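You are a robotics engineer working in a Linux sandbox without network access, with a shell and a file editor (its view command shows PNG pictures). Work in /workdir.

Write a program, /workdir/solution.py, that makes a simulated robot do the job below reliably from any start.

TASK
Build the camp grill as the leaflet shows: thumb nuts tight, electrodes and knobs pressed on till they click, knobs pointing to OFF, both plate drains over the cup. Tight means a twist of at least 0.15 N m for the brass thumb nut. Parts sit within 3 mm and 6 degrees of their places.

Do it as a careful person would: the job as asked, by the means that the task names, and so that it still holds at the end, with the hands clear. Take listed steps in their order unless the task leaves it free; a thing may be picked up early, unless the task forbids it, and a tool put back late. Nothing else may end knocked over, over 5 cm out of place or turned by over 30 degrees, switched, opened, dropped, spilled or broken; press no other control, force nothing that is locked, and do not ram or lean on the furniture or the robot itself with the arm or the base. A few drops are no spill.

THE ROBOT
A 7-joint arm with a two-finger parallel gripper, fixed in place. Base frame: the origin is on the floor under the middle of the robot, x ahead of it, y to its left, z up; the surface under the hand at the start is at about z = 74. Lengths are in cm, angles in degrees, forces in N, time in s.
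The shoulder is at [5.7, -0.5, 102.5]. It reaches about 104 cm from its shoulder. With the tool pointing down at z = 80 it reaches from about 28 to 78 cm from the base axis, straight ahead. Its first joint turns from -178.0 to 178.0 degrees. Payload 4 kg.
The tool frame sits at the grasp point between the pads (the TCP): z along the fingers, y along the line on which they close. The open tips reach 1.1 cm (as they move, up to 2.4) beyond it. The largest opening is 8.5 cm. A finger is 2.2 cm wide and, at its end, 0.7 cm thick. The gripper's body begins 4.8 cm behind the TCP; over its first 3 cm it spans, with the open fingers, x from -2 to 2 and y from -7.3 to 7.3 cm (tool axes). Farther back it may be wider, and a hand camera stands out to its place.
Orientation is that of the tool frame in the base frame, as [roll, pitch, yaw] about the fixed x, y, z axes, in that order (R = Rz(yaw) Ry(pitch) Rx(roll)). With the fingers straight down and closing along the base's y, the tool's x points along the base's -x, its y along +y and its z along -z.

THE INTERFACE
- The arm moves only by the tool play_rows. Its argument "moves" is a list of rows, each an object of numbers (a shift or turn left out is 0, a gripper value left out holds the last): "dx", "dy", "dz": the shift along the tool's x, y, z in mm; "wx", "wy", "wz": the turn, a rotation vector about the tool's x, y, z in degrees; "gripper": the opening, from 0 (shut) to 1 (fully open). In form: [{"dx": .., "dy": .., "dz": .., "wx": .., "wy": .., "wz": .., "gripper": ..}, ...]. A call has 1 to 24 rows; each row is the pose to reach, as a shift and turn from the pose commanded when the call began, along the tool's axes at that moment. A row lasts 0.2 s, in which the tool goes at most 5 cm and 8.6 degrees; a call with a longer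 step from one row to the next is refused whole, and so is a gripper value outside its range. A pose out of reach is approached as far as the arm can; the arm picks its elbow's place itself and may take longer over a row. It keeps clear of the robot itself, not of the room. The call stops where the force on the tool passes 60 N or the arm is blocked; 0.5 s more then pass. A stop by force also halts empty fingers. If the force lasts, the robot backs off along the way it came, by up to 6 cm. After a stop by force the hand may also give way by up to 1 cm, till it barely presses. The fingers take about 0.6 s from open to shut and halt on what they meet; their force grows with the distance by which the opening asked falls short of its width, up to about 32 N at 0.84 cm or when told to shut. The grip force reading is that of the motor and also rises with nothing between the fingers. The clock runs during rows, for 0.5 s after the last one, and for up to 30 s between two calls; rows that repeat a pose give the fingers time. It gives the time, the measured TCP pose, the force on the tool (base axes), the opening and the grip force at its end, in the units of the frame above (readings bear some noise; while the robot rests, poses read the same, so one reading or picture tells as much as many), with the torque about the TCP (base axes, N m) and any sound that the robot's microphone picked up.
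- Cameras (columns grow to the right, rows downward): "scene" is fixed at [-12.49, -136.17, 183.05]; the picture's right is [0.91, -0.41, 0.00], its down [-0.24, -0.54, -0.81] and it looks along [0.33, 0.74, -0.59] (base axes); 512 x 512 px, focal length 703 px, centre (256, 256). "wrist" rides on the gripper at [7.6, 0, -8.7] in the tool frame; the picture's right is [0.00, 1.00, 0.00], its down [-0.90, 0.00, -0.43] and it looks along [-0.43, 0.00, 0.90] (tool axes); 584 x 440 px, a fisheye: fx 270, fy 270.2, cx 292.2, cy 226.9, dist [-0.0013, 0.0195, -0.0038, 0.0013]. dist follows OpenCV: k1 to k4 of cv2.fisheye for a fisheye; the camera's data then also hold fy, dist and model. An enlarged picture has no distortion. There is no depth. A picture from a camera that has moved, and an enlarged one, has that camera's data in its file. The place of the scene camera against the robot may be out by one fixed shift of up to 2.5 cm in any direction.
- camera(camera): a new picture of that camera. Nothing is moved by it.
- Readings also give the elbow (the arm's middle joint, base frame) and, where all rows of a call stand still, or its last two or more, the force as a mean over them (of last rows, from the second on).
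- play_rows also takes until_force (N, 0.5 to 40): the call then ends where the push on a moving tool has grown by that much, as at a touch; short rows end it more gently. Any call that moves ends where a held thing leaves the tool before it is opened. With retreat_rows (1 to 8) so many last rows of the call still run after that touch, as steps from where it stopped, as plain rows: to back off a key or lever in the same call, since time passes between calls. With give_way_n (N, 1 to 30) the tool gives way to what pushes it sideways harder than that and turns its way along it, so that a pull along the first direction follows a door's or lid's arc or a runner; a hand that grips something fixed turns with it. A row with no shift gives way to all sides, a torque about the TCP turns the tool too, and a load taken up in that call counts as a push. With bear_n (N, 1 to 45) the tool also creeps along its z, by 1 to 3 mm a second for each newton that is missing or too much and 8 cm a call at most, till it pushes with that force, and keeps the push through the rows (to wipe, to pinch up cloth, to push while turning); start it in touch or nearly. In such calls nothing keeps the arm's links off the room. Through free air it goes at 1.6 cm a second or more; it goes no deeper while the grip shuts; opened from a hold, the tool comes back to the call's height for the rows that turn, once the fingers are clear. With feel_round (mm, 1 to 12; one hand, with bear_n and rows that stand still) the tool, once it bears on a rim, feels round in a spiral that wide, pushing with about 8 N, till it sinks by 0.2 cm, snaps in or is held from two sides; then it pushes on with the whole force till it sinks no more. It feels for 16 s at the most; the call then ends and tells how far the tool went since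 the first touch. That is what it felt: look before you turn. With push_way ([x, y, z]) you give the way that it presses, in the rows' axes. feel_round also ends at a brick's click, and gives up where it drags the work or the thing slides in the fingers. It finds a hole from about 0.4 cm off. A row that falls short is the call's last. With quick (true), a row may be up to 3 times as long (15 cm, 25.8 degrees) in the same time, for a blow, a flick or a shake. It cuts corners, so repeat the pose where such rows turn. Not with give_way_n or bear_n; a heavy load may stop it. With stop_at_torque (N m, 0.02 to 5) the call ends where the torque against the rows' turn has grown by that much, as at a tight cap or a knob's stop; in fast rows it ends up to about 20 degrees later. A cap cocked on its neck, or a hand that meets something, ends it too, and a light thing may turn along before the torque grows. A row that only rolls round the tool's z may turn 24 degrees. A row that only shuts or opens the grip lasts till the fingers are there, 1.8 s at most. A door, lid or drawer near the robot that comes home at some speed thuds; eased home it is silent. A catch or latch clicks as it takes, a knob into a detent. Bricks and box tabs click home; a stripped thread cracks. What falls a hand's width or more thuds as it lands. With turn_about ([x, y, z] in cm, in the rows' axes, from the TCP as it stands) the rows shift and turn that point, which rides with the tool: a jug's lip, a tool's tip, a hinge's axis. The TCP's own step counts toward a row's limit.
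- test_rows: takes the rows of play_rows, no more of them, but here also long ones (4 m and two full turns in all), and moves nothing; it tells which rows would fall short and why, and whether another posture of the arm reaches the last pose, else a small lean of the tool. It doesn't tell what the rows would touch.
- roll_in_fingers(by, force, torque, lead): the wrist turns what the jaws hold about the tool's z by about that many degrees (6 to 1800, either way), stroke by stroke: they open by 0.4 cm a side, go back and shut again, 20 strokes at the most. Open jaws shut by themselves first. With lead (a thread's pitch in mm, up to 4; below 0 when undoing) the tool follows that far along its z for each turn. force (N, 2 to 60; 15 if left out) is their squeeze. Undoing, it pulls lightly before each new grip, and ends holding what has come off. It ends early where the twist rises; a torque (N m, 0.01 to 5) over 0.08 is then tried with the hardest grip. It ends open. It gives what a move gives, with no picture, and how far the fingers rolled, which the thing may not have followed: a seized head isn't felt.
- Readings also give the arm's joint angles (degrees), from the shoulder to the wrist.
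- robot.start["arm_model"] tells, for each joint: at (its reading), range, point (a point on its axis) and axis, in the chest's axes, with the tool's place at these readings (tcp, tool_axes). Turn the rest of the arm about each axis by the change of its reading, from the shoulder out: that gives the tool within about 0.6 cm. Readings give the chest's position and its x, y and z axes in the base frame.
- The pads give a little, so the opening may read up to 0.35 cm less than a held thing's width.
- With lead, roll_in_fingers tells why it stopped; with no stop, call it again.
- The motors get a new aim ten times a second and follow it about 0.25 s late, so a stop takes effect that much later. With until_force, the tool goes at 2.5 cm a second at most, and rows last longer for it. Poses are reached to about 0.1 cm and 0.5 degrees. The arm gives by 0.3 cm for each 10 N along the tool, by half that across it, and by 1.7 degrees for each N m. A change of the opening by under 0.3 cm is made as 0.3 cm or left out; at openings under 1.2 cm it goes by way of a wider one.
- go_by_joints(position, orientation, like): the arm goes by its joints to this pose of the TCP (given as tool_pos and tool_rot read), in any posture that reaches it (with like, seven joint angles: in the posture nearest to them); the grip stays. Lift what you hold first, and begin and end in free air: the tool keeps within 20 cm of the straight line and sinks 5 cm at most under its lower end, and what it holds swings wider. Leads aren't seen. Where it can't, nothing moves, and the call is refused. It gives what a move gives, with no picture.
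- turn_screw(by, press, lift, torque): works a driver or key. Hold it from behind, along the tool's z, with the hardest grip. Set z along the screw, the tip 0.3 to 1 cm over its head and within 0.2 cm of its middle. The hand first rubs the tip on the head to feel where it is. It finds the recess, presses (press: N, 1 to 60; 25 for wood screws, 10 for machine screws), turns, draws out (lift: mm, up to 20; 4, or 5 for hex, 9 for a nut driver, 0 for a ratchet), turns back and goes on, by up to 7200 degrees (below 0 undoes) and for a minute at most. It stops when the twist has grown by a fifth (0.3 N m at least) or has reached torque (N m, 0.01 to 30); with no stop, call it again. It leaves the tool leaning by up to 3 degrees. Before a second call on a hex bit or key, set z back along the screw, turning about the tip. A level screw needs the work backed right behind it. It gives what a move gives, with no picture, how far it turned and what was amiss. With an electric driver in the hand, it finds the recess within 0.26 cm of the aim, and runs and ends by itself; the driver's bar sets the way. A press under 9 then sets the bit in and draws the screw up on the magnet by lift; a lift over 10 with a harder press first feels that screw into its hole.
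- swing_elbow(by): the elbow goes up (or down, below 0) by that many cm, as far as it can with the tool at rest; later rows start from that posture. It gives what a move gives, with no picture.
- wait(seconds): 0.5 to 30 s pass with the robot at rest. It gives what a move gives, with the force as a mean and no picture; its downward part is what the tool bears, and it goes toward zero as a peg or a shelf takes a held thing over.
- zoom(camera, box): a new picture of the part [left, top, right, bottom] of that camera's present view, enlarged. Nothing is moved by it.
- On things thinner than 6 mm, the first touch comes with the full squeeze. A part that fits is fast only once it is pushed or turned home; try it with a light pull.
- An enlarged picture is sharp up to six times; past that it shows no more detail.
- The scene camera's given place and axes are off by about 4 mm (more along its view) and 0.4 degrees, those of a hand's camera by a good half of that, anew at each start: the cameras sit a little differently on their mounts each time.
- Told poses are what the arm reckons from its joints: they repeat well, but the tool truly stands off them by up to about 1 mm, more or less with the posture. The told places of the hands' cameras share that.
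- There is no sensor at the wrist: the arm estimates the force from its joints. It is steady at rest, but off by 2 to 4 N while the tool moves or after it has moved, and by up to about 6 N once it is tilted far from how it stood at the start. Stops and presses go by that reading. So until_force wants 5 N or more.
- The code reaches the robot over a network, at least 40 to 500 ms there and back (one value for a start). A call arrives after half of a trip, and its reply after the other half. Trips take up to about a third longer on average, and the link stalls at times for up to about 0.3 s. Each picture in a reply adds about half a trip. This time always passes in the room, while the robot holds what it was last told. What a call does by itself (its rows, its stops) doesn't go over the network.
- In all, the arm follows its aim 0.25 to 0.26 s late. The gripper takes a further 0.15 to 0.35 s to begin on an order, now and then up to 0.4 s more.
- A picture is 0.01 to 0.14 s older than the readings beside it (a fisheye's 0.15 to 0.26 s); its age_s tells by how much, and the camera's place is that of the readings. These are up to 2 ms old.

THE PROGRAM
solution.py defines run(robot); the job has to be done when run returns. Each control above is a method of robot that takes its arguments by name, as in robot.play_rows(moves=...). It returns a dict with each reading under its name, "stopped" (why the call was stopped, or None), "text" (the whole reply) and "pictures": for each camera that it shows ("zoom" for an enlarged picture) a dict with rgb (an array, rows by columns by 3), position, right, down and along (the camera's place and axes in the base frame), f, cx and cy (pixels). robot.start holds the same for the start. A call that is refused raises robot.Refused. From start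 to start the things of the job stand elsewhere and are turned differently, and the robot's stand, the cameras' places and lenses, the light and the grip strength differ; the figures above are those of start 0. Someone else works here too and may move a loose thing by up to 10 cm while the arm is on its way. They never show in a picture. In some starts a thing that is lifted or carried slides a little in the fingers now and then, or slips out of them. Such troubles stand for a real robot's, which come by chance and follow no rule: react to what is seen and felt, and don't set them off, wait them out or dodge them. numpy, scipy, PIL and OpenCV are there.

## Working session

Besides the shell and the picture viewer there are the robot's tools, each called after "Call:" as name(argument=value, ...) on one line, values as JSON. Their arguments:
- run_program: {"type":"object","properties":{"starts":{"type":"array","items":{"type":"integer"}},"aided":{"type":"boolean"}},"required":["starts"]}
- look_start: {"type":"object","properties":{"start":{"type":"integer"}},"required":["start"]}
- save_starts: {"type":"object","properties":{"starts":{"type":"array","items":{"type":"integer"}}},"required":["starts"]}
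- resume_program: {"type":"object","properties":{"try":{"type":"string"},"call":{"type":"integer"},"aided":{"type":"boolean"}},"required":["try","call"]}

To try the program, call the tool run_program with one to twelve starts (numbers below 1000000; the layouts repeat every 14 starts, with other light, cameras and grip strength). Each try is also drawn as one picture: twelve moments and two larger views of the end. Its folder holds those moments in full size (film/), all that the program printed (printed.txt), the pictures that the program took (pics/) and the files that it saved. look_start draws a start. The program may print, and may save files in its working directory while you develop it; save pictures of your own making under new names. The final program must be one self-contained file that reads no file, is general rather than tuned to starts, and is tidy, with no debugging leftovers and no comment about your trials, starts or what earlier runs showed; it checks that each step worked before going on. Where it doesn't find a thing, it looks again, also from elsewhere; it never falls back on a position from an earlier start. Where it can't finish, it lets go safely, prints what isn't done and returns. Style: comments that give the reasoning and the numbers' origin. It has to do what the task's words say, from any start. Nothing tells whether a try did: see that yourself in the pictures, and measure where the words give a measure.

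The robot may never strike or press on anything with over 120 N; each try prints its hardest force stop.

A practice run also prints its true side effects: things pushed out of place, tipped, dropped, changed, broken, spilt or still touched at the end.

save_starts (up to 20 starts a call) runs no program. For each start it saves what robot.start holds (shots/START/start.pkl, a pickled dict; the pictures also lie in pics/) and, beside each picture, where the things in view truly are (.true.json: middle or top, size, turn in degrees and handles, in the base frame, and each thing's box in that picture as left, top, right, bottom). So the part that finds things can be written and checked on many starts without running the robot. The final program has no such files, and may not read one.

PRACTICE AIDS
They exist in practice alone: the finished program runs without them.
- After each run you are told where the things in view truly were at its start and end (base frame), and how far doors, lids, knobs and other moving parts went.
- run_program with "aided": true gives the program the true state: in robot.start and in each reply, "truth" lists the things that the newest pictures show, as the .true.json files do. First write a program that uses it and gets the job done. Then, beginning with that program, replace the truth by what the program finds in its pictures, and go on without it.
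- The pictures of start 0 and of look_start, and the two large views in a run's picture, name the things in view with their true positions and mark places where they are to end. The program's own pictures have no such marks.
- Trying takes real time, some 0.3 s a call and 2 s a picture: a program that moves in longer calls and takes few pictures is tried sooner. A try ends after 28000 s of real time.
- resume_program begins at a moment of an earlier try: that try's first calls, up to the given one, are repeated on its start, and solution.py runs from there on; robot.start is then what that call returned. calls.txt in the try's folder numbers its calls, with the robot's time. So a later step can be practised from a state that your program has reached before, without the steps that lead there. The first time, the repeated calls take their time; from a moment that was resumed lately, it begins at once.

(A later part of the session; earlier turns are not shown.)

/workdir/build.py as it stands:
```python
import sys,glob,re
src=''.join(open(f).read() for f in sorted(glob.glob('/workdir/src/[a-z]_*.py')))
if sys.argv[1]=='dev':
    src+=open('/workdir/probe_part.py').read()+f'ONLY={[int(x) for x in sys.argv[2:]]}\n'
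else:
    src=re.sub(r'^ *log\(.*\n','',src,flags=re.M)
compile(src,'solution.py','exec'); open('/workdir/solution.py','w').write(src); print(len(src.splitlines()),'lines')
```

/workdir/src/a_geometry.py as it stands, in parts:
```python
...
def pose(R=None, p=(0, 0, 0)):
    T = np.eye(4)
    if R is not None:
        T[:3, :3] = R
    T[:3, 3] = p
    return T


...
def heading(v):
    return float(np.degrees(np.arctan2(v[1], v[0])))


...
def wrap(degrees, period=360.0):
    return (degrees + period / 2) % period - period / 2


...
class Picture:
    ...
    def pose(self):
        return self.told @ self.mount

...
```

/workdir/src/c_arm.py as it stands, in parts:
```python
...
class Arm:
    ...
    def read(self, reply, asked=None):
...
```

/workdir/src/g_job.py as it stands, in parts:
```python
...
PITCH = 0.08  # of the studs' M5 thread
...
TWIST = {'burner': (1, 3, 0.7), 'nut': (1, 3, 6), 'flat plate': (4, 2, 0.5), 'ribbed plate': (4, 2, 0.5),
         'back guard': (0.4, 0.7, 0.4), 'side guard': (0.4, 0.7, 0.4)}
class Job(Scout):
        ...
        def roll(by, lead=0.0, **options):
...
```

```bash
cd /workdir && sed -n 1,270p src/g_job.py
```

```text
# ---------------------------------------------------------------- getting about, and looking

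def calibrate(shape, T, pictures):
    """Finds the wrist camera's error on its mount, along with the pose of a shape seen with the hand turned several ways."""
    freedom = np.diag([0.3, 0.3, 0.3, 0, 0, 1])[[0, 1, 2, 5]]
    spread = np.r_[np.ones(4), [0.15] * 3, [0.2] * 3]  # the mount is off by some 2.5 mm and 0.25 degrees in all
    mount, so_far = np.eye(4), np.zeros(10)
    for width in (6, 4, 2.5, 1.6, 1.3, 1.3):
        pivot = apply(T, shape.middle)
        found = [Edges(shape, T, picture, 0.5, 1500) for picture in pictures]
        jacobians = [np.c_[e.motion(pivot) @ freedom.T, -e.motion(e.picture.eye) @ in_axes(e.picture.pose, np.eye(6)).T] for e in found]
        step = settle(found, jacobians, spread, 0 * spread, so_far, (width, width, 0.8 * width, 0.8 * width))
        so_far += step
        T, mount = moved(T, step[:4] @ freedom, pivot), mount @ moved(np.eye(4), step[4:], np.zeros(3))
        for picture in pictures:
            picture.mount = mount
    return T, mount


def around(points, margin):
    """The corners of an upright box round these points."""
    points = np.reshape(points, (-1, 3))
    return np.array(list(itertools.product(*zip(points.min(0) - margin, points.max(0) + margin))))


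TABLE = 74.0  # the table's height as told, used until it is measured
WHOLE_TABLE = (-40, -100), (120, 110)
# Parts that look much the same the other way round, with the half turn that swaps their ends.
OTHER_WAY = {'electrode': turned(np.eye(4), rot(EY, 180), 0.9 * EZ), 'knob': flat_pose(0, 0, 0, 180)}


class Scout:
    """Moves the hand about the table, with or without a load, and keeps the picture of the world up to date."""

    def __init__(self, robot):
        self.arm = Arm(robot)
        self.model = self.arm.model
        self.world = None
        self.held = self.in_hand = None  # the part in the fingers, and its pose in the tool's frame

    def load(self):
        return np.zeros((0, 3)) if self.held is None else apply(self.in_hand, thing_cloud(self.held.kind))

    def hover(self, T, opening, least=HOVER):
        """The pose over T at which the hand and its load are 1.5 cm clear of all that is below."""
        points = np.r_[WRIST_CLOUD, finger_cloud(round(opening, 1)), self.load()]
        return shifted(T, EZ * max(least, min(14, 1.6 - self.world.relief(self.held).above(apply(T, points), 1.6))))

    def in_reach(self, T):
        """T itself, or else the nearest pose at its height that the arm can take."""
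        outward = towards(heading(T[:3, 3] - self.model.column))
        poses = [shifted(T, by * outward) for by in sorted(range(-12, 7), key=abs)]
        return next((other for other in poses if self.model.ease(other) > 0), T)

    def travel(self, T, opening=None):
        path = route(self.model, self.world.relief(self.held), self.arm.pose, self.in_reach(T), max(self.arm.width, opening or 0), self.load())
        self.arm.follow(path, 1.0 if self.held is None else 0.7, opening)
        self.arm.raise_elbow()

    def rise(self, least):
        """Straight up till the hand is clear, as far as the arm reaches."""
        poses = [between(self.arm.pose, self.hover(self.arm.pose, self.arm.width, least), t) for t in np.linspace(1, 0, 15)]
        self.arm.go(next((T for T in poses if self.model.ease(T) > -5), poses[-1]), 0.4, strict=False)

    def swing(self, polar):
        """A move by the joints, high over all that stands on the table; a wide one is split, as it has to stay near a straight line."""
        here = self.model.polar(self.arm.pose)
        for v in np.linspace(here, polar, int(abs(polar[0] - here[0]) / 70) + 2)[1:]:
            self.arm.reset(self.model.from_polar(v))

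    def stand_by(self):
        """To a high pose with the elbow well ahead; with the elbow over the shoulder, rows of poses can wind the first joint to its stop."""
        self.swing([self.model.polar(self.arm.pose)[0], 48, TABLE + 30, 0, 0, 0])

    def locate(self, thing, T, pictures, freedom, pivot=None):
        """Fits a thing to fresh pictures, minding that the hand and the things near it hide some of it."""
        if self.held:
            self.held.pose = self.arm.pose @ self.in_hand
        others = [(other.shape, other.pose, 0.03) for other in self.world.things
                  if other is not thing and np.linalg.norm((other.middle - T[:3, 3])[:2]) < 15 + other.shape.radius]
        for picture in pictures:
            picture.blockers[1:] = others
        return fit(thing.shape, T, pictures, freedom, pivot)

    def pictures_of(self, thing):
        """A close picture from where the hand is. A guard is edge on from there, so a second one is taken from its side."""
        pictures = [self.arm.look(around(thing.corners, 0.8))]
        if 'guard' in thing.kind:
            side = thing.pose[:3, 1] * np.sign(thing.pose[:2, 1] @ (self.model.column - thing.middle)[:2])
            self.travel(self.hover(shifted(self.arm.pose, 7 * side * [1, 1, 0]), self.arm.width, 0))
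            pictures.append(self.arm.look(around(thing.corners, 0.8)))
        return pictures

    def sweep(self, middle):
        """Eight pictures in a fan round this bearing, by turns of the near and of the far half of the table."""
        pictures = []
        for i, bearing in enumerate(np.linspace(-63, 63, 8) * (1 if self.model.polar(self.arm.pose)[0] < middle else -1)):
            self.swing([middle + bearing, *((38, TABLE + 33, 0, 0), (52, TABLE + 33, 0, -25))[i % 2], 0])
            pictures.append(self.arm.look())
        return pictures

    def survey(self):
        """Finds the box, calibrates the camera on it, and lists the kit."""
        arm, start = self.arm, self.arm.robot.start
        pictures = [Picture(data) for data in start['pictures'].values()]
        first = Overview(pictures, *WHOLE_TABLE, TABLE, wood_colour(pictures[:1])).candidates('box', 1)
        here = self.model.polar(arm.pose)
        middle = heading(first[0][1][:3, 3] - self.model.column) if first else here[0]
        self.swing([here[0], 42, TABLE + 36, 0, 0, 70 * np.sign(start['joint angles'][6])])
        pictures = []
        for bearing in (middle, middle + 27, middle - 27):
            pictures += self.sweep(bearing)
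            wood = wood_colour(pictures)
            score, box = (recognise(Overview(pictures, *WHOLE_TABLE, TABLE, wood), 'box', 1) or [(0, None)])[0]
            if score > LIKELY['box']:
                break
        else:
            raise Trouble('the fire box is not to be seen')
        box.pose = fit(box.shape, box.pose, best_views(pictures, box, 4), np.diag([0.4, 0.4, 0.8, 0, 0, 1])[[0, 1, 2, 5]])[0]
        self.calibrate(box)
        for picture in pictures:
            picture.mount = arm.mount
        overview = Overview(pictures, *WHOLE_TABLE, box.pose[2, 3], wood)
        self.world = World(box, wood, overview)
        self.world.take_stock(overview)
        self.stand_by()

    def calibrate(self, box):
        arm, middle, pictures = self.arm, apply(box.pose, (0, 0, 5)), []
        bearing = heading(middle - self.model.column)
        for turn, lean in ((-120, 0), (0, -25), (120, 0), (0, 0)):
            R = rot(EZ, bearing) @ rot(EY, lean) @ hand_down(turn)
            eye = middle - (36 if lean else 33) * R @ rot(EY, -12) @ EZ  # 12 degrees off the tool's axis is the middle of the free view
            self.swing(self.model.polar(pose(R, eye - R @ arm.camera[:3, 3])))
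            pictures.append(arm.look(box.corners))
        box.pose = fit(box.shape, box.pose, pictures, on_table(0.3, 1))[0]
        box.pose, arm.mount = calibrate(box.shape, box.pose, pictures)
        # The pads stand about 1 mm off the told pose, and it is they that have to meet the parts.
        arm.grip(3.0)
        pads = pads_shape(arm.width)
        picture = arm.look(apply(arm.pose, pads.corners))
        picture.blockers = []
        T, shown = fit(pads, arm.pose, [picture], np.diag([0.2, 0.2, 0.2, 0, 0, 0])[:3], keep=lambda p: (p[:, 0] > 0.6) | (abs(p[:, 1]) < 1.75))
        if shown > 0.3:
            arm.offset, arm.aim = inv(arm.told) @ T, T
        log('mount', arm.mount[:3, 3], rotvec(arm.mount), 'pads', arm.offset[:3, 3], shown, 'box', box.pose[:3, 3], heading(box.pose[:3, 0]))

    def look_round(self, point):
        """Takes stock afresh within about 15 cm of a point, where things may have been moved or dropped."""
        world, pictures = self.world, []
        bearing, reach = self.model.polar(pose(hand_down(0), point))[:2]
        for side in (-1, 0, 1):
            radius = np.clip(reach - 8, 38, 60)
            T = self.model.from_polar([bearing + side * np.degrees(11 / radius), radius, world.level + 21, 0,
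                                       -np.clip(1.2 * (reach - radius), 0, 40), 0])
            self.travel(self.hover(T, FULL_OPENING, 0), FULL_OPENING)
            pictures.append(self.arm.look(circle(*point[:2], world.level, 17)))
        guards = world.loose(GUARDS)
        unsure = [thing for thing in world.loose(set(KIT) - {'leaflet', *GUARDS}) if np.linalg.norm((thing.middle - point)[:2]) < 13]
        unsure += guards if any(map(world.doubt, guards)) else []
        world.things = [thing for thing in world.things if thing not in unsure]
        world.take_stock(Overview(pictures, point - 22, point + 22, world.level, world.wood))
        # What is not seen again still has to be kept clear of, till two close looks have shown that it is gone.
        for thing in unsure:
            if world.lacks(thing.kind) and world.doubt(thing) < 2 and \
                    all(np.linalg.norm(thing.middle - other.middle) > 2 for other in world.all(thing.kind)):
                world.things.append(thing)

    def muster(self, kind):
        """Searches the whole table, from two more sets of places, while a part of this kind is missing."""
        world = self.world
        for aside in (9, -9):
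            if world.lacks(kind):
                self.travel(self.model.from_polar([self.model.polar(self.arm.pose)[0], 46, TABLE + 33, 0, 0, 0]), FULL_OPENING)
                pictures = self.sweep(heading(world.box.middle - self.model.column) + aside)
                self.stand_by()
                world.take_stock(Overview(pictures, *WHOLE_TABLE, world.level, world.wood))
        if world.lacks(kind):
            raise Trouble(f'a {kind} is not to be found')

    def inspect(self, thing):
        """Looks closely at a thing where it is thought to rest, and corrects its pose."""
        pictures = self.pictures_of(thing)
        freedom = thing.freedom(0.35, 10 if thing.shape.radius < 3 else 2)
        either_way = thing.kind in OTHER_WAY and thing.middle[2] < self.world.level + 1.6
        starts = [thing.pose] + ([thing.pose @ OTHER_WAY[thing.kind]] if either_way else [])
        T, shown = max((self.locate(thing, T, pictures, freedom) for T in starts), key=lambda x: x[1])
        log('inspect', thing.kind, (T - thing.pose)[:3, 3], rotvec(T @ inv(thing.pose)), shown)
        # A thing that has been found again in the same place is there, however faint its edges.
        if shown < (0.22 if self.world.doubt(thing) else 0.35):
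            self.world.misses.append(thing.middle)
            raise Trouble(f'the {thing.kind} is not where it was')
        thing.pose = T

    def sight(self, base, place, picture):
        """Measures the box or the block round a place on it, with the arm as it stands now; returns the place."""
        T, shown = self.locate(base, base.pose, [picture], np.diag([0.15, 0.15, 0.05, 0, 0, 0.15 if base.kind == 'box' else 1.5])[[0, 1, 2, 5]], place[:3, 3])
        log('sight', (T @ inv(base.pose) @ place - place)[:3, 3], rotvec(inv(base.pose) @ T)[2], shown)
        return T @ inv(base.pose) @ place


# ---------------------------------------------------------------- the job

# For each part: how far over its place it first meets the box, and the most by which it may stand proud once it is in.
# Nuts rest on their thread, and electrodes and knobs on their catch; each limit lies half way to the lowest wrong landing.
SEATING = {'burner': (1.6, 0.35), 'nut': (1.2, 0.95), 'electrode': (1.3, 0.6), 'tent': (0.6, 0.3), 'knob': (1.4, 0.85), 'cup': (3.5, 0.28),
           'flat plate': (0.8, 0.4), 'ribbed plate': (0.8, 0.4), 'back guard': (2.0, 0.4), 'side guard': (2.0, 0.4)}
# The fits have about 1 mm of play a side, so aims 1.2 mm apart cannot all miss.
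NUDGES = [(0, 0)] * 2 + [tuple(r * towards(a)[:2]) for r, turns in ((0.12, (90, 270, 0, 180)), (0.22, range(45, 405, 45))) for a in turns]
PEGS = ('nut', 'electrode', 'knob')
PITCH = 0.08  # of the studs' M5 thread
# How far a part may be turned in the fingers about the tool's axes (degrees): the pads fix two of the turns of most.
TWIST = {'burner': (1, 3, 0.7), 'nut': (1, 3, 6), 'flat plate': (4, 2, 0.5), 'ribbed plate': (4, 2, 0.5),
         'back guard': (0.4, 0.7, 0.4), 'side guard': (0.4, 0.7, 0.4)}


class Job(Scout):
    def __init__(self, robot):
        super().__init__(robot)
        self.move = None  # the move under way
        self.target = None  # the part that it is for
        self.way_back = None  # the move that returns the rack to where it stood
        self.sag = 0.0

    # ---- taking

    def close_on(self, thing, grasp, aside=np.zeros(3)):
        """Comes down round a thing and grips it."""
        arm, T = self.arm, thing.pose @ grasp.pose
        self.travel(self.hover(shifted(T, aside), FULL_OPENING), grasp.gap)
        # A plate is too heavy for anything less than the whole height of its wall, so the pads go down till they touch.
        deeper = 0.4 if 'plate' in thing.kind else 0
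        short = arm.touch(shifted(T, aside - deeper * EZ)) - deeper
        if aside.any() and short < 0.3:
            short = arm.touch(T)
        log('down', short, (arm.pose - T)[:3, 3])
        if short > 0.3:
            raise Trouble(f'the fingers met something on their way to the {thing.kind}')
        missed_by = (inv(arm.pose) @ T)[:3, 3] * (1, 0, 1)
        arm.grip(0)
        log('width', arm.width, arm.reply['gripper_force'])
        if abs(arm.width - grasp.width) > 0.2 + 0.1 * min(grasp.width, 2):
            raise Trouble(f'the fingers missed the {thing.kind}')
        arm.holding, self.held, self.in_hand, self.sag = arm.width, thing, shifted(inv(grasp.pose), missed_by), 0.0

    def take(self, thing, goal):
        """Picks a thing up for the first move toward its goal."""
        seen_from = None
        for _ in range(3):
            moves = plan(self.world, self.model, thing, goal)[1]
            if not moves:
                raise Trouble(f'the hand cannot get at the {thing.kind}')
            self.move, thing.pose = moves[0], moves[0].start
            T = thing.pose @ self.move.grasp.pose
            if seen_from is not None and near(T, seen_from, 2, 20):
                break
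            log('take', thing.kind, [GRASPS[thing.kind].index(m.grasp) for m in moves], self.model.polar(T), '->', self.model.polar(self.move.end @ self.move.grasp.pose))
            self.travel(self.hover(T, FULL_OPENING), FULL_OPENING)
            seen_from = T
            self.inspect(thing)
        self.close_on(thing, self.move.grasp)

    def lift(self):
        thing = self.held
        if self.arm.touch(shifted(self.arm.aim, 1.5 * EZ), 14 if 'plate' in thing.kind else 8, 0.4) > 0.6:  # a plate weighs 5 N
            self.let_go()
            raise Trouble(f'the {thing.kind} is stuck')
        self.rise(1.5)
```

```bash
cd /workdir && sed -n 270,520p src/g_job.py
```

```text
        self.rise(1.5)
        if 'plate' in thing.kind:
            self.weigh_up(self.arm.look(self.held_points()))
            self.rise(0)

    # ---- bringing

    def held_points(self):
        return apply(self.arm.pose @ self.in_hand, self.held.shape.corners)

    def weigh_up(self, picture, deeper=0.015):
        """Measures how the held part sits in the fingers: it may have slid along the pads, or turned between them."""
        thing, arm = self.held, self.arm
        pinch = np.array([0, 0, tip(arm.holding) - 0.8])
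        if 'plate' in thing.kind:
            # A plate sags till its wall, 1.55 cm of which is in the grip, has wedged the pads apart.
            sag = np.degrees(max(0, arm.width - arm.holding) / 1.45)
            side = np.sign(apply(self.in_hand, thing.shape.middle)[1])
            self.in_hand, self.sag = turned(self.in_hand, rot(EX, side * (sag - self.sag)), pinch), sag
        # One picture tells depth only by size, to about 1 mm; the height at which the part was taken is better known.
        twist = np.array(TWIST.get(thing.kind, (1, 3, 0.7)))
        for spread in ([0.2, 0.04, deeper + 0.1 * abs(self.move.grasp.pose[0, 2]), *twist], [0.6, 0.04, 0.4, *3 * twist]):
            freedom = in_axes(arm.pose, np.diag(spread))
            T, shown = self.locate(thing, arm.pose @ self.in_hand, [picture], freedom, apply(arm.pose, pinch))
            log('in hand', apply(inv(arm.pose) @ T @ inv(self.in_hand), pinch) - pinch, rotvec(inv(arm.pose) @ T @ inv(self.in_hand)), shown, self.sag)
            if shown > 0.3:
                self.in_hand = inv(arm.pose) @ T
                return

    def tool_for(self, place, above=0.0):
        return shifted(place @ inv(self.in_hand), above * EZ)

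    def let_go(self, aside=np.zeros(3)):
        arm, thing = self.arm, self.held
        thing.pose, self.held = arm.pose @ self.in_hand, None
        arm.grip(arm.width + self.move.grasp.gap - self.move.grasp.width)
        if aside.any():
            arm.go(shifted(arm.pose, aside), 0.2)
        self.rise(4)

    def seat(self, place, base):
        """Lowers the held part into its place; where it lands on a rim, it measures again and tries a little to one side."""
        arm, kind = self.arm, self.held.kind
        entry, proud = SEATING[kind]
        for attempt, nudge in enumerate(NUDGES):
            arm.touch(self.tool_for(place, entry + 0.8), 8)
            picture = arm.look(around(np.r_[self.held_points(), apply(place, self.held.shape.corners)], 1.5))
            self.weigh_up(picture, 0.1 if attempt else 0.015)
            aim = self.sight(base, place, picture) @ flat_pose(*nudge, 0)
            arm.go(self.tool_for(aim, entry + 0.5), 0.2)
            log('aim', nudge, (arm.pose - self.tool_for(aim))[:3, 3], rotvec(arm.pose @ inv(self.tool_for(aim))))
            arm.clicked = False
            height = arm.touch(self.tool_for(aim, -0.5), 5, 0.25) - 0.5
            log('landed', height, (arm.pose - self.tool_for(aim))[:2, 3], brief(arm))
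            # A small part is held right over its hole, so it stands the push with which the hand feels round for that.
            if kind in PEGS and proud < height < entry + 0.35:
                arm.play([arm.aim] * 2, bear_n=9, feel_round=3, push_way=(-arm.aim[2, :3]).tolist())
                log('felt', (arm.pose - self.tool_for(aim))[:3, 3], brief(arm), arm.reply['text'].splitlines()[-1])
                height = (arm.pose - self.tool_for(aim))[2, 3]
                aim = shifted(aim, (arm.pose - self.tool_for(aim))[:3, 3] * (1, 1, 0))
            if height < proud and (height > -0.35 or base.kind == 'block'):
                return aim
            arm.go(shifted(arm.aim, (entry + 0.5 - height) * EZ), 0.2)
        raise Trouble(f'the {kind} does not go into its place')

    def press_home(self):
        """Presses ever harder till the catch is heard; push fits take up to 30 N. If it stays silent, a light pull tells."""
        arm = self.arm
        for force in (10, 15, 21, 28):
            if not arm.clicked:
                arm.push(shifted(arm.aim, -1.2 * EZ), force, 0.1)
                log('press', force, brief(arm))
        if arm.clicked:
            return True
        arm.go(self.tool_for(self.move.end, 0.1), 0.1)
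        start = arm.pose
        fast = arm.touch(shifted(start, 0.9 * EZ), 5, 0.15) > 0.4
        log('pull', fast, brief(arm))
        arm.touch(start, 5, 0.2)
        return fast

    def screw_on(self):
        """Runs the nut down in half turns till it is tight."""
        arm, nut = self.arm, self.held
        nut.pose, self.held = arm.pose @ self.in_hand, None
        centred = pose(hand_down(heading(arm.pose[:3, 0])), nut.pose[:3, 3] + (tip(2.1) + 0.9) * EZ)
        rolled = total = 0.0

        def roll(by, lead=0.0, **options):
            # Faster than 11 degrees a row, the last joint lags and the elbow swings out to make up for it.
            nonlocal rolled
            turns = np.linspace(0, by, int(abs(by) / 11) + 2)[1:]
            rows = [arm.aim @ flat_pose(0, 0, lead * turn / 360, turn) for turn in turns]
            goal = centred @ flat_pose(0, 0, PITCH * total / 360, rolled + by)
            stopped = arm.play(rows + [goal] * 2 * (lead == 0), **options)['stopped']
            done = by + wrap(heading((inv(goal) @ arm.pose)[:3, 0]))
            rolled += done
            return done, stopped

        def resists():
            # The twist reading is too rough for 0.15 N m. But the lobes wedge the pads apart only from 0.25 N m on,
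            # even in a weak grip, and that shows plainly in the opening.
            widths = [arm.width]
            while len(widths) < 4 or (len(widths) < 9 and np.ptp(widths[-4:]) > 0.04):
                roll(8, PITCH)
                widths.append(arm.width)
                log('probe', brief(arm))
                if widths[-1] > min(widths) + 0.1:
                    return True
            return False

        while total < 3600:  # the thread has six turns
            arm.grip(3.2)
            roll(-60 * round((rolled + 75) / 60))  # back by whole lobes
            arm.grip(0)
            before = rolled
            stopped = roll(180, PITCH, stop_at_torque=0.25)[1]
            log('stroke', total + rolled - before, brief(arm), arm.reply['joint angles'][2], (arm.pose - centred)[:3, 3])
            if (stopped or total > 1700) and resists():
                log('tight', total + rolled - before)
                arm.grip(3.2)
                self.rise(4)
                return True
            total += rolled - before
        raise Trouble('the nut does not get tight')

    def bring(self):
        """Carries the held part to the end of its move and sets it down there, still holding it."""
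        arm, (_, _, place, base) = self.arm, self.move
        self.travel(self.hover(self.tool_for(place), arm.width, 4))
        if base is None:
            arm.touch(self.tool_for(place, 1.2))
            self.weigh_up(arm.look(around(self.held_points(), 0.8)))
            arm.go(self.tool_for(place, 1.0), 0.2)
            arm.touch(self.tool_for(place, -0.15), 5, 0.25)
        else:
            self.move = self.move._replace(end=self.seat(place, base))

    def sits(self, thing):
        """Checks by eye that a part that was let go has stayed in its place."""
        self.travel(self.hover(self.arm.pose, FULL_OPENING, 0), FULL_OPENING)
        pictures = self.pictures_of(thing)
        goal = self.sight(self.world.box, self.move.end, pictures[0])
        T, shown = self.locate(thing, goal, pictures, np.diag([0.2, 0.2, 0.25, 3, 3, 2]))
        log('check', thing.kind, (inv(goal) @ T)[:3, 3], rotvec(inv(goal) @ T), shown)
        return True

    def fit_part(self, thing, goal):
        """Brings a part into the grill, in as many moves as that takes, and fastens it."""
        for _ in range(5):
            self.take(thing, goal)
            # A nut that is on its stud already may have caught the thread.
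            if thing.kind != 'nut' or np.linalg.norm((thing.pose - goal)[:3, 3]) > 1.2:
                self.lift()
                self.bring()
            place, base = self.move[2:]
            if base is self.world.box and thing.kind == 'nut':
                done = self.screw_on()
            else:
                done = base is self.world.box and (thing.kind not in PEGS or self.press_home())
                self.let_go()
            thing.pose = shifted(place, (base.pose[2, 3] + BLOCK_TOP - place[2, 3]) * EZ) if base and base.kind == 'block' else place
            if done and (thing.kind in PEGS or self.sits(thing)):
                thing.placed = True
                return
        raise Trouble(f'the {thing.kind} will not stay in its place')

    # ---- the guards' rack

    def slide(self, rack, move):
        """Drags the rack over the table by a cheek, with the guards that stand in it."""
        self.move, rack.pose = move, move.start
        riders = [(guard, inv(rack.pose) @ guard.pose) for guard in self.world.loose(GUARDS)]
        self.travel(self.hover(rack.pose @ move.grasp.pose, FULL_OPENING), FULL_OPENING)
        self.inspect(rack)
        self.way_back = self.way_back or Move(move.grasp, None, rack.pose, None)
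        back = -0.8 * rack.pose[:3, 1]  # the fingers come down short of the guard, which leans
        self.close_on(rack, move.grasp, back)
        short = self.arm.touch(self.tool_for(move.end, 0.15), 15)
        log('slid', short, brief(self.arm))
        self.let_go(back)
        rack.pose[2, 3] = self.world.level
        for guard, T in riders:
            guard.pose = rack.pose @ T
        if short > 1.5:
            raise Trouble('the rack met something on its way')

    def return_rack(self):
        rack, (grasp, _, home, _) = self.world.all('rack')[0], self.way_back
        self.slide(rack, Move(grasp, min((rack.pose @ T for T in HALF_TURNS), key=lambda T: angle(T[:3, 0], home[:3, 0])), home, None))

    # ---- the steps, and what to do when one goes wrong

    def free_hand(self):
        """Returns a held part to where it was taken from, or else lowers it onto what is below; then backs off."""
        arm = self.arm
        if arm.holding:
            try:
                self.move = self.move._replace(end=self.move.start, base=None)
                self.lift()
                self.bring()
            except Trouble:
                if arm.holding:
                    arm.touch(shifted(arm.pose, (self.world.level - self.held_points()[:, 2].min()) * EZ))
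        if arm.holding:
            self.let_go()
        if self.held:
            self.world.things.remove(self.held)
            self.held = None
        arm.grip(max(arm.width + 0.9, 2.2))
        self.rise(HOVER)
        if abs(arm.reply['joint angles'][2]) > 50:
            self.rise(TABLE + 30 - arm.pose[2, 3])
            self.stand_by()

    def persist(self, action, *arguments):
        """Carries out an action; after a mishap it frees the hand, looks at the spot again and starts afresh."""
        for tries_left in range(6, -1, -1):
            self.target = None
            try:
                return action(*arguments)
            except (Trouble, self.arm.robot.Refused) as trouble:
                log('TROUBLE', trouble, brief(self.arm))
                if not tries_left:
                    raise
                spot = self.arm.pose[:3, 3] if self.held and not self.arm.holding else None
                self.free_hand()
                if spot is not None or self.target:
                    self.look_round(self.target.middle if spot is None else spot)

    def fill_one(self, places):
        """Fits a part to one of these places, and strikes that off."""
        world, kinds = self.world, dict(places)
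        for kind in kinds:
            self.muster(kind)
        pairs = pair_up(world, self.model, places)
        # A guard can only be drawn out straight up, so a rack beyond that reach is slid nearer.
        if pairs[-1][0] >= 99 and places[0][0] in GUARDS and world.all('rack'):
            self.target = rack = world.all('rack')[0]
            self.slide(rack, nearer_place(world, self.model, rack, world.loose(GUARDS)))
            pairs = pair_up(world, self.model, places)
        # Taking the easiest part first makes room for its neighbour; but only the first plate has both side walls free.
        _, self.target, i = pairs[-1] if 'flat plate' in kinds and pairs[-1][0] < 99 else pairs[0]
        self.fit_part(self.target, world.box.pose @ places[i][1])
        del places[i]
```

```bash
cd /workdir && python3 - <<'E'
import re
p='src/g_job.py'; s=open(p).read()
s=s.replace("""        twist = np.array(TWIST.get(thing.kind, (1, 3, 0.7)))
        for spread in ([0.2, 0.04, deeper + 0.1 * abs(self.move.grasp.pose[0, 2]), *twist], [0.6, 0.04, 0.4, *3 * twist]):""","""        twist, lean = np.array(TWIST.get(thing.kind, (1, 3, 0.7))), np.hypot(*(self.move.start @ self.move.grasp.pose)[:2, 2])
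        for spread in ([0.2, 0.04, deeper + 0.1 * lean, *twist], [0.6, 0.04, 0.4, *3 * twist]):""")
s=s.replace("(tip(2.1) + 0.9) * EZ","(tip(2.1) + 0.95) * EZ")
s=s.replace("""            done = by + wrap(heading((inv(goal) @ arm.pose)[:3, 0]))
            rolled += done
            return done, stopped
""","""            rolled += by + wrap(heading((inv(goal) @ arm.pose)[:3, 0]))
            return stopped
""")
s=s.replace("stopped = roll(180, PITCH, stop_at_torque=0.25)[1]","stopped = roll(180, PITCH, stop_at_torque=0.25)")
open(p,'w').write(s)
E
python3 build.py dev 2 3 4; cat tfake.py | head -80
```

```text
1893 lines
from tplan import *
import dev
V='-v' in sys.argv
def fmt(x):
    if isinstance(x,(float,np.floating)): return f'{x:.1f}'
    if isinstance(x,(tuple,list,np.ndarray)): return '('+' '.join(fmt(y) for y in x)+')'
    return str(x)
dev.log=lambda *a: print(*map(fmt,a)) if V or a[0]=='TROUBLE' else None
dev.brief=lambda a:''
class Rob:
    class Refused(Exception): pass
class FakeArm(Arm):
    def __init__(s,start,job):
        s.model=Kinematics(start); s.offset=np.eye(4); s.told=s.model.from_polar([0,42,105,0,0,0]); s.width=3; s.holding=0; s.job=job; s.rows=0; s.pics=0; s.robot=Rob; s.worst=[]; s.clicked=False
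    def play(s,poses,opening=None,**o):
        assert len(poses)<=24,len(poses)
        for T in poses:
            assert np.linalg.norm((T-s.told)[:3,3])<5 and np.linalg.norm(rotvec(inv(s.told)@T))<(24 if s.job.held and s.job.held.kind=='nut' else 8.6)
            e=s.model.ease(T)
            if e<-3: s.worst.append((s.job.target.kind,round(e)))
            s.told=T
        s.rows+=len(poses)+2.5
        if opening is not None: s.width=opening if opening else s.job.move.grasp.width
        return {'stopped':None,'text':''}
    reply={'gripper_force':0}
    def touch(s,T,force=6,pace=.45):
        s.push(T,force,pace)
        if pace==.25 and s.job.move.base: s.told=shifted(T,.5*EZ); return .5
        return 0
    def raise_elbow(s): pass
    def look(s,points=None): s.pics+=1
class Fake(Job):
    def __init__(s,start,W):
        s.arm=FakeArm(start,s); s.model=s.arm.model; s.world=W; s.held=s.in_hand=s.move=s.target=s.way_back=None; s.sag=0
    def locate(s,thing,T,*a,**k): return T,1.0
    def press_home(s): return True
    def screw_on(s,p): return True
    def look_round(s,p): raise SystemError
for L in [int(x) for x in sys.argv[1:] if x[0]!='-']:
    R,start=rec(L); J=Fake(start,world(L)); t0=time.time()
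    try:
        for places in STEPS.values():
            places=list(places)
            while places: J.persist(J.fill_one,places)
        if J.way_back: J.persist(J.return_rack)
    except SystemError: print('failed at',J.target.kind)
    print(L,'robot s',round(J.arm.rows*.2),'pics',J.arm.pics,'tight',sorted(set(J.arm.worst)),'cpu',round(time.time()-t0),flush=True)
```

Call:
run_program(starts=[28,30])

```text
start 28: the program ran to its end; ended at 725 s after 345 calls; force stops 0; side effects: none; picture: runs/024_start28/film.png
truly, at the start (base frame, cm): green fire box middle [43.0, 5.0, 77.7], turned -90.0 degrees; burner tube middle [26.4, 6.8, 74.9], turned -11.0 degrees; heat tent middle [33.0, -16.9, 75.1], turned -78.0 degrees; flat cooking plate middle [55.4, 33.3, 75.3], turned -84.0 degrees; burner tube middle [38.5, 33.6, 75.5], turned -176.0 degrees; heat tent middle [42.9, -46.3, 75.1], turned -10.0 degrees; ribbed cooking plate middle [66.3, -34.7, 75.3], turned 45.0 degrees; side wind guard middle [49.2, 55.3, 78.6], turned -17.0 degrees; side wind guard middle [48.2, 51.9, 78.6], turned -17.0 degrees; back wind guard middle [47.2, 48.6, 78.6], turned -17.0 degrees; drip cup middle [30.3, 54.8, 75.8], turned 116.0 degrees; brass thumb nut middle [34.9, -24.5, 75.0], turned 135.0 degrees; spark electrode middle [45.1, -15.0, 74.6], turned -176.0 degrees; grey gas knob middle [28.0, -28.6, 75.4], turned -50.0 degrees; brass thumb nut middle [61.9, 4.7, 75.0], turned -63.0 degrees; spark electrode middle [59.9, -10.3, 74.6], turned -27.0 degrees
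truly, at the end (base frame, cm): green fire box middle [43.1, 4.8, 77.7], turned -91.0 degrees; burner tube middle [44.6, -2.9, 78.0], turned -91.0 degrees; heat tent middle [33.0, -16.9, 75.1], turned -78.0 degrees; flat cooking plate middle [55.4, 33.3, 75.3], turned -84.0 degrees; burner tube middle [44.7, 12.5, 78.0], turned -91.0 degrees; heat tent middle [42.9, -46.3, 75.1], turned -10.0 degrees; ribbed cooking plate middle [66.3, -34.7, 75.3], turned 45.0 degrees; side wind guard middle [49.2, 55.3, 78.6], turned -17.0 degrees; side wind guard middle [48.2, 51.9, 78.6], turned -17.0 degrees; back wind guard middle [47.2, 48.6, 78.6], turned -17.0 degrees; drip cup middle [30.3, 54.8, 75.8], turned 116.0 degrees; brass thumb nut middle [50.7, 12.4, 79.2], turned 167.0 degrees; grey gas knob middle [28.0, -28.6, 75.4], turned -50.0 degrees; brass thumb nut middle [67.0, 10.5, 75.0], turned -3.0 degrees; spark electrode middle [59.9, -10.3, 74.6], turned -27.0 degrees; grey gas knob middle [43.2, -20.2, 75.4], turned -144.0 degrees
[230] TROUBLE the nut does not get tight t 534.60 z 81.40 F (-7.70 -4.00 2.00) Tz 0.51 w 2
[240] TROUBLE the nut is not where it was t 551.60 z 89.23 F (-1.60 2.60 -0.10) Tz 0.17 w 
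[256] TROUBLE it slipped out of the fingers t 581.10 z 87.02 F (-0.90 2.00 1.20) Tz -0.10 
[266] TROUBLE the nut is not where it was t 596.00 z 84.39 F (-1.80 1.30 1.20) Tz 0.08 w 8
[276] TROUBLE the nut is not where it was t 611.70 z 84.43 F (-2.70 0.90 -1.60) Tz 0.06 w 
[320] TROUBLE a nut is not to be found t 680.90 z 104.16 F (-2.80 2.10 0.30) Tz 0.06 w 8.5
[343] TROUBLE the nut is not where it was t 720.50 z 84.56 F (-0.80 2.10 -0.90) Tz 0.06 w 
Stopped, as the nut is not where it was. Not done: thumb nuts tight; electrodes clicked in
calls 345 real 1309 cpu 42

start 30: the program ran to its end; ended at 950 s after 427 calls; force stops 0; side effects: none; picture: runs/024_start30/film.png
truly, at the start (base frame, cm): green fire box middle [48.1, 9.2, 77.7], turned -87.0 degrees; burner tube middle [32.4, 37.8, 75.5], turned 172.0 degrees; heat tent middle [33.8, -17.6, 75.1], turned -120.0 degrees; flat cooking plate middle [53.7, 36.7, 75.3], turned -93.0 degrees; burner tube middle [37.4, 37.1, 75.5], turned 172.0 degrees; heat tent middle [36.6, -30.8, 75.1], turned -179.0 degrees; ribbed cooking plate middle [52.7, -20.1, 75.3], turned -94.0 degrees; side wind guard middle [47.5, 57.6, 78.6], turned 25.0 degrees; side wind guard middle [49.0, 54.5, 78.6], turned 25.0 degrees; back wind guard middle [50.5, 51.3, 78.6], turned 25.0 degrees; drip cup middle [34.0, 62.1, 75.8], turned 105.0 degrees; brass thumb nut middle [74.5, -16.5, 75.0], turned -91.0 degrees; spark electrode middle [77.7, -11.1, 74.6], turned 10.0 degrees; grey gas knob middle [56.5, -35.8, 75.4], turned -132.0 degrees; brass thumb nut middle [66.0, -38.3, 75.0], turned -32.0 degrees; spark electrode middle [29.4, -33.1, 74.6], turned 81.0 degrees
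truly, at the end (base frame, cm): green fire box middle [48.7, 8.3, 77.7], turned -91.0 degrees; burner tube middle [50.0, 0.5, 78.0], turned -91.0 degrees; heat tent middle [33.8, -17.6, 75.1], turned -120.0 degrees; flat cooking plate middle [53.7, 36.7, 75.3], turned -93.0 degrees; burner tube middle [50.3, 15.9, 78.0], turned -91.0 degrees; heat tent middle [36.6, -30.8, 75.1], turned -179.0 degrees; ribbed cooking plate middle [52.7, -20.1, 75.3], turned -94.0 degrees; side wind guard middle [47.5, 57.6, 78.6], turned 25.0 degrees; side wind guard middle [49.0, 54.5, 78.6], turned 25.0 degrees; back wind guard middle [50.5, 51.3, 78.6], turned 25.0 degrees; drip cup middle [34.0, 62.1, 75.8], turned 105.0 degrees; brass thumb nut middle [56.0, 0.4, 79.2], turned -130.0 degrees; spark electrode middle [48.5, 5.3, 78.1], turned -57.0 degrees; grey gas knob middle [56.5, -35.8, 75.4], turned -132.0 degrees; brass thumb nut middle [56.3, 15.8, 79.2], turned -1.0 degrees; spark electrode middle [47.3, 13.4, 76.8], turned 15.0 degrees
[71] TROUBLE the fingers missed the nut t 152.90 z 77.42 F (1.80 0.20 -0.90) Tz 0.03 w 0.0
[218] TROUBLE the nut does not get tight t 476.50 z 81.30 F (-1.70 -4.20 5.90) Tz 0.09 w 2
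The grill is built.
calls 427 real 1872 cpu 37
```

```bash
cd /workdir/runs/024_start28 && cut -c1-170 log.txt | grep -v found | sed -n 1,110p
```

```text
[27] mount (-0.31 -0.25 0.14) (-0.01 -0.12 0.05) pads (-0.08 -0.08 0.17) 0.83 box (42.80 5.11 73.85) -90.06
[28] take burner (0) (46.90 47.59 77.01 -2.30 2.98 -132.78) -> (18.75 39.85 79.65 0.00 0.00 -18.81)
[30] inspect burner (-0.02 -0.01 0.03) (2.25 2.70 -0.42) 0.72
[32] down -0.03 (0.01 -0.07 -0.03)
[33] width 1.79 36.70
[39] in hand (0.13 -0.03 -0.01) (-0.79 -1.60 -0.05) 0.67 0.00
[39] sight (-0.02 -0.00 0.03) -0.03 0.65
[40] aim (0 0) (0.01 -0.00 2.16) (0.11 -0.50 0.26)
[42] landed -0.05 (-0.01 0.02) t 116.10 z 79.76 F (-0.70 1.70 1.90) Tz 0.06 w 1.79  S
[46] sight (-0.04 -0.00 0.02) -0.03 0.66
[46] check burner (-0.02 0.02 -0.10) (0.55 -0.22 -0.13) 0.68
[46] take burner (5) (17.64 21.35 76.95 -8.70 9.08 60.85) -> (-3.89 38.20 80.07 -0.80 11.97 3.83)
[49] inspect burner (0.13 -0.12 -0.02) (-0.62 -3.71 0.75) 0.78
[51] down -0.00 (-0.04 0.02 -0.00)
[52] width 1.79 36.70
[57] in hand (-0.11 -0.03 0.00) (-0.24 0.01 0.01) 0.71 0.00
[57] sight (-0.01 -0.01 -0.00) -0.01 0.65
[58] aim (0 0) (0.01 0.01 2.05) (-0.14 -0.01 -0.30)
[60] landed -0.02 (0.05 -0.03) t 157.90 z 79.93 F (-1.80 1.90 -1.30) Tz 0.25 w 1.79  S
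[64] sight (-0.01 -0.00 0.04) 0.00 0.61
[64] check burner (-0.06 -0.00 -0.03) (0.41 0.45 0.09) 0.65
[64] take nut (0) (-40.10 37.84 77.24 0.00 0.00 -1.40) -> (16.03 46.34 81.44 0.00 0.00 13.91)
[66] inspect nut (-0.03 0.04 0.00) (0.00 0.00 -4.06) 0.49
[68] down -0.03 (-0.05 0.02 -0.03)
[69] width 2.08 36.70
[74] in hand (0.11 0.04 0.00) (-0.09 0.57 -0.15) 0.52 0.00
[74] sight (-0.01 -0.03 0.02) -0.04 0.59
[75] aim (0 0) (0.05 0.01 1.66) (0.08 0.08 -0.05)
[77] landed 0.58 (-0.03 -0.04) t 190.70 z 82.18 F (-2.60 1.00 1.60) Tz 0.22 w 2.08  S
[81] stroke 180.00 t 200.70 z 82.17 F (0.70 0.80 -0.50) Tz 0.16 w 2.08   28.50 (0.11 -0.09 -0.04)
[85] stroke 360.30 t 212.40 z 82.12 F (3.60 0.30 -0.90) Tz 0.10 w 2.08   29.40 (0.10 -0.08 -0.09)
[89] stroke 540.30 t 224.40 z 82.05 F (2.40 -1.10 -1.00) Tz 0.02 w 2.08   28.40 (0.11 -0.22 -0.16)
[93] stroke 720.60 t 238.30 z 82.04 F (2.20 -0.30 0.40) Tz 0.01 w 2.08   29.10 (0.10 -0.14 -0.17)
[97] stroke 900.90 t 250.50 z 81.99 F (4.30 -3.60 -0.10) Tz -0.01 w 2.08   28.40 (0.11 -0.24 -0.22)
[101] stroke 1081.60 t 264.70 z 82.04 F (4.00 -11.50 -0.30) Tz 0.08 w 2.08   27.90 (0.12 -0.46 -0.17)
[105] stroke 1262.30 t 277.90 z 81.94 F (-4.80 -14.90 5.40) Tz 0.07 w 2.08   27.40 (-0.43 -0.37 -0.27)
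[109] stroke 1442.40 t 290.80 z 81.76 F (-13.70 -19.40 3.70) Tz -0.03 w 2.08   25.70 (-0.43 -0.09 -0.45)
[113] stroke 1555.10 t 302.20 z 81.80 F (-1.00 3.80 0.40) Tz 0.04 w 2.08  S 7.10 (0.50 0.10 -0.41)
[114] probe t 303.20 z 81.80 F (-1.10 0.40 -0.50) Tz 0.15 w 2.08  
[115] probe t 304.30 z 81.78 F (-4.30 -0.70 0.80) Tz 0.11 w 2.08  
[116] probe t 305.30 z 81.78 F (-6.50 -2.50 3.20) Tz 0.01 w 2.08  
[120] stroke 1758.90 t 317.30 z 81.75 F (-16.90 7.40 4.10) Tz 0.00 w 2.08   12.80 (-0.83 0.90 -0.46)
[124] stroke 1789.30 t 327.30 z 82.01 F (-0.70 3.20 0.00) Tz -0.04 w 0.00  S -26.80 (1.33 -0.94 -0.20)
[125] probe t 328.30 z 82.00 F (-0.60 2.10 0.00) Tz -0.02 w 0.00  
[126] probe t 329.30 z 82.01 F (-0.90 2.30 -0.20) Tz 0.02 w 0.00  
[127] probe t 330.40 z 82.01 F (-1.30 2.00 -0.90) Tz -0.01 w 0.00  
[131] stroke 1855.60 t 337.50 z 82.25 F (-0.60 0.70 1.60) Tz -0.03 w 0.00  S -9.40 (0.55 -0.69 0.04)
[132] probe t 338.60 z 82.25 F (1.10 -0.70 0.30) Tz -0.01 w 0.00  
[133] probe t 339.60 z 82.24 F (-0.60 -1.60 -0.10) Tz -0.01 w 0.00  
[134] probe t 340.60 z 82.22 F (-0.80 -3.90 0.40) Tz 0.04 w 0.00  
[138] stroke 2059.90 t 354.60 z 82.78 F (-1.30 -7.10 15.10) Tz 0.02 w 0.00   13.70 (0.10 0.27 0.57)
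[139] probe t 355.60 z 82.78 F (-2.30 -6.80 16.00) Tz 0.18 w 0.00  
[140] probe t 356.60 z 82.77 F (-1.70 -5.00 14.50) Tz 0.12 w 0.00  
[141] probe t 357.60 z 82.77 F (-0.20 -4.30 15.80) Tz 0.08 w 0.00  
[145] stroke 2264.00 t 375.40 z 81.18 F (-8.30 -2.10 6.10) Tz 0.05 w 2.68   21.00 (-0.56 0.17 -1.03)
[146] probe t 376.40 z 81.17 F (-9.90 -2.80 6.60) Tz 0.08 w 2.68  
[147] probe t 377.40 z 81.16 F (-11.00 -2.40 7.10) Tz 0.06 w 2.68  
[148] probe t 378.40 z 81.15 F (-9.00 -1.40 9.90) Tz 0.09 w 2.68  
[152] stroke 2359.80 t 390.10 z 82.25 F (-1.20 0.10 1.20) Tz -0.04 w 0.00  S -2.10 (0.55 -0.87 0.04)
[153] probe t 391.00 z 82.24 F (0.00 -2.60 -0.50) Tz 0.05 w 0.00  
[154] probe t 392.00 z 82.22 F (-1.40 -5.20 0.20) Tz 0.05 w 0.00  
[155] probe t 393.00 z 82.21 F (-1.80 -7.10 1.00) Tz 0.04 w 0.00  
[159] stroke 2419.70 t 402.60 z 82.82 F (-0.30 2.90 0.60) Tz 0.07 w 0.00  S -19.10 (0.82 0.45 0.61)
[160] probe t 403.60 z 82.84 F (-2.10 2.60 -1.40) Tz -0.05 w 0.00  
[161] probe t 404.60 z 82.84 F (-0.70 1.90 -1.50) Tz -0.03 w 0.00  
[162] probe t 405.70 z 82.83 F (0.20 1.70 -0.80) Tz -0.04 w 0.00  
[166] stroke 2502.50 t 413.80 z 82.80 F (-1.50 2.20 -0.20) Tz 0.12 w 0.00  S -12.70 (0.37 -0.48 0.59)
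[167] probe t 414.80 z 82.83 F (-1.30 1.10 0.40) Tz 0.01 w 0.00  
[168] probe t 415.80 z 82.81 F (-1.00 0.80 0.00) Tz 0.13 w 0.00  
[169] probe t 416.80 z 82.80 F (-1.30 2.00 0.00) Tz 0.09 w 0.00  
[173] stroke 2528.10 t 423.50 z 82.80 F (-2.20 1.60 0.80) Tz 0.00 w 0.00  S -22.30 (0.10 -0.17 0.59)
[174] probe t 424.50 z 82.82 F (-2.50 1.80 0.70) Tz 0.10 w 0.00  
[175] probe t 425.60 z 82.81 F (-1.60 2.90 0.80) Tz 0.08 w 0.00  
[176] probe t 426.60 z 82.80 F (-1.50 2.30 -0.80) Tz 0.00 w 0.00  
[180] stroke 2732.00 t 437.10 z 81.55 F (-7.40 6.10 3.60) Tz -0.01 w 2.08   17.30 (-0.39 0.44 -0.66)
[181] probe t 438.10 z 81.55 F (-7.70 7.50 2.80) Tz 0.08 w 2.08  
[182] probe t 439.10 z 81.54 F (-7.30 7.90 2.20) Tz -0.01 w 2.08  
[183] probe t 440.10 z 81.54 F (-8.00 7.20 1.80) Tz -0.01 w 2.08  
[187] stroke 2935.50 t 452.60 z 81.48 F (-2.60 16.20 -1.20) Tz 0.00 w 2.08   23.50 (0.25 0.61 -0.73)
[188] probe t 453.50 z 81.48 F (-2.40 16.00 -0.40) Tz 0.02 w 2.08  
[189] probe t 454.60 z 81.49 F (0.10 14.30 0.90) Tz -0.06 w 2.08  
[190] probe t 455.60 z 81.46 F (2.90 15.20 -0.50) Tz 0.07 w 2.08  
[194] stroke 3139.00 t 468.80 z 81.69 F (5.10 15.90 1.20) Tz 0.08 w 2.08   14.00 (0.18 0.05 -0.52)
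[195] probe t 469.90 z 81.69 F (5.40 15.90 0.90) Tz 0.04 w 2.08  
[196] probe t 470.90 z 81.69 F (6.70 15.70 -0.30) Tz 0.02 w 2.08  
[197] probe t 471.90 z 81.69 F (7.00 15.60 -1.10) Tz 0.09 w 2.08  
[201] stroke 3342.00 t 484.80 z 81.65 F (8.00 17.70 1.20) Tz 0.09 w 2.08   20.50 (0.18 0.14 -0.56)
[202] probe t 485.80 z 81.65 F (7.90 17.70 0.40) Tz -0.03 w 2.08  
[203] probe t 486.70 z 81.63 F (9.80 17.40 1.20) Tz 0.04 w 2.08  
[204] probe t 487.70 z 81.63 F (12.30 16.50 0.40) Tz 0.03 w 2.08  
[208] stroke 3457.00 t 499.80 z 81.45 F (-0.50 0.60 1.10) Tz 0.06 w 2.08  S 2.90 (-0.34 -0.21 -0.76)
[209] probe t 500.80 z 81.44 F (1.50 3.00 -0.40) Tz 0.02 w 2.08  
[210] probe t 501.80 z 81.42 F (1.50 5.80 -0.50) Tz 0.01 w 2.08  
[211] probe t 502.80 z 81.43 F (1.50 5.40 -1.30) Tz 0.04 w 2.08  
[215] stroke 3559.00 t 513.30 z 81.48 F (-1.30 2.20 0.20) Tz -0.08 w 2.37  S -2.10 (0.38 -0.25 -0.73)
[216] probe t 514.20 z 81.48 F (-1.90 1.40 1.30) Tz -0.01 w 2.37  
[217] probe t 515.20 z 81.47 F (-2.30 2.20 1.20) Tz -0.10 w 2.37  
[218] probe t 516.30 z 81.47 F (0.10 -0.10 2.20) Tz 0.01 w 2.37  
[222] stroke 3704.10 t 526.60 z 81.41 F (-3.80 0.80 1.50) Tz -0.06 w 2.37  S 4.70 (0.48 -0.33 -0.80)
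[223] probe t 527.60 z 81.42 F (-3.40 -0.30 1.80) Tz 0.25 w 2.41  
[224] probe t 528.60 z 81.41 F (0.40 -1.20 -0.10) Tz 0.13 w 2.41  
[225] probe t 529.60 z 81.43 F (-3.30 -0.80 -0.70) Tz -0.03 w 2.31  
[226] probe t 530.70 z 81.40 F (-3.60 -1.00 0.40) Tz -0.18 w 2.24  
[227] probe t 531.60 z 81.41 F (-4.80 -1.20 0.90) Tz 0.06 w 2.08  
[228] probe t 532.60 z 81.40 F (-6.40 -3.50 1.40) Tz 0.42 w 2.08  
[229] probe t 533.60 z 81.40 F (-7.70 -3.60 3.80) Tz 0.62 w 2.12  
[230] probe t 534.60 z 81.40 F (-7.70 -4.00 2.00) Tz 0.51 w 2.12  
[230] TROUBLE the nut does not get tight t 534.60 z 81.40 F (-7.70 -4.00 2.00) Tz 0.51 w 2.12  
[238] take nut (0) (15.96 46.27 82.03 0.12 -0.04 13.79) -> (16.03 46.34 81.44 0.00 0.00 13.91)
[240] inspect nut (0.43 -0.12 0.00) (0.00 0.00 9.20) 0.29
```

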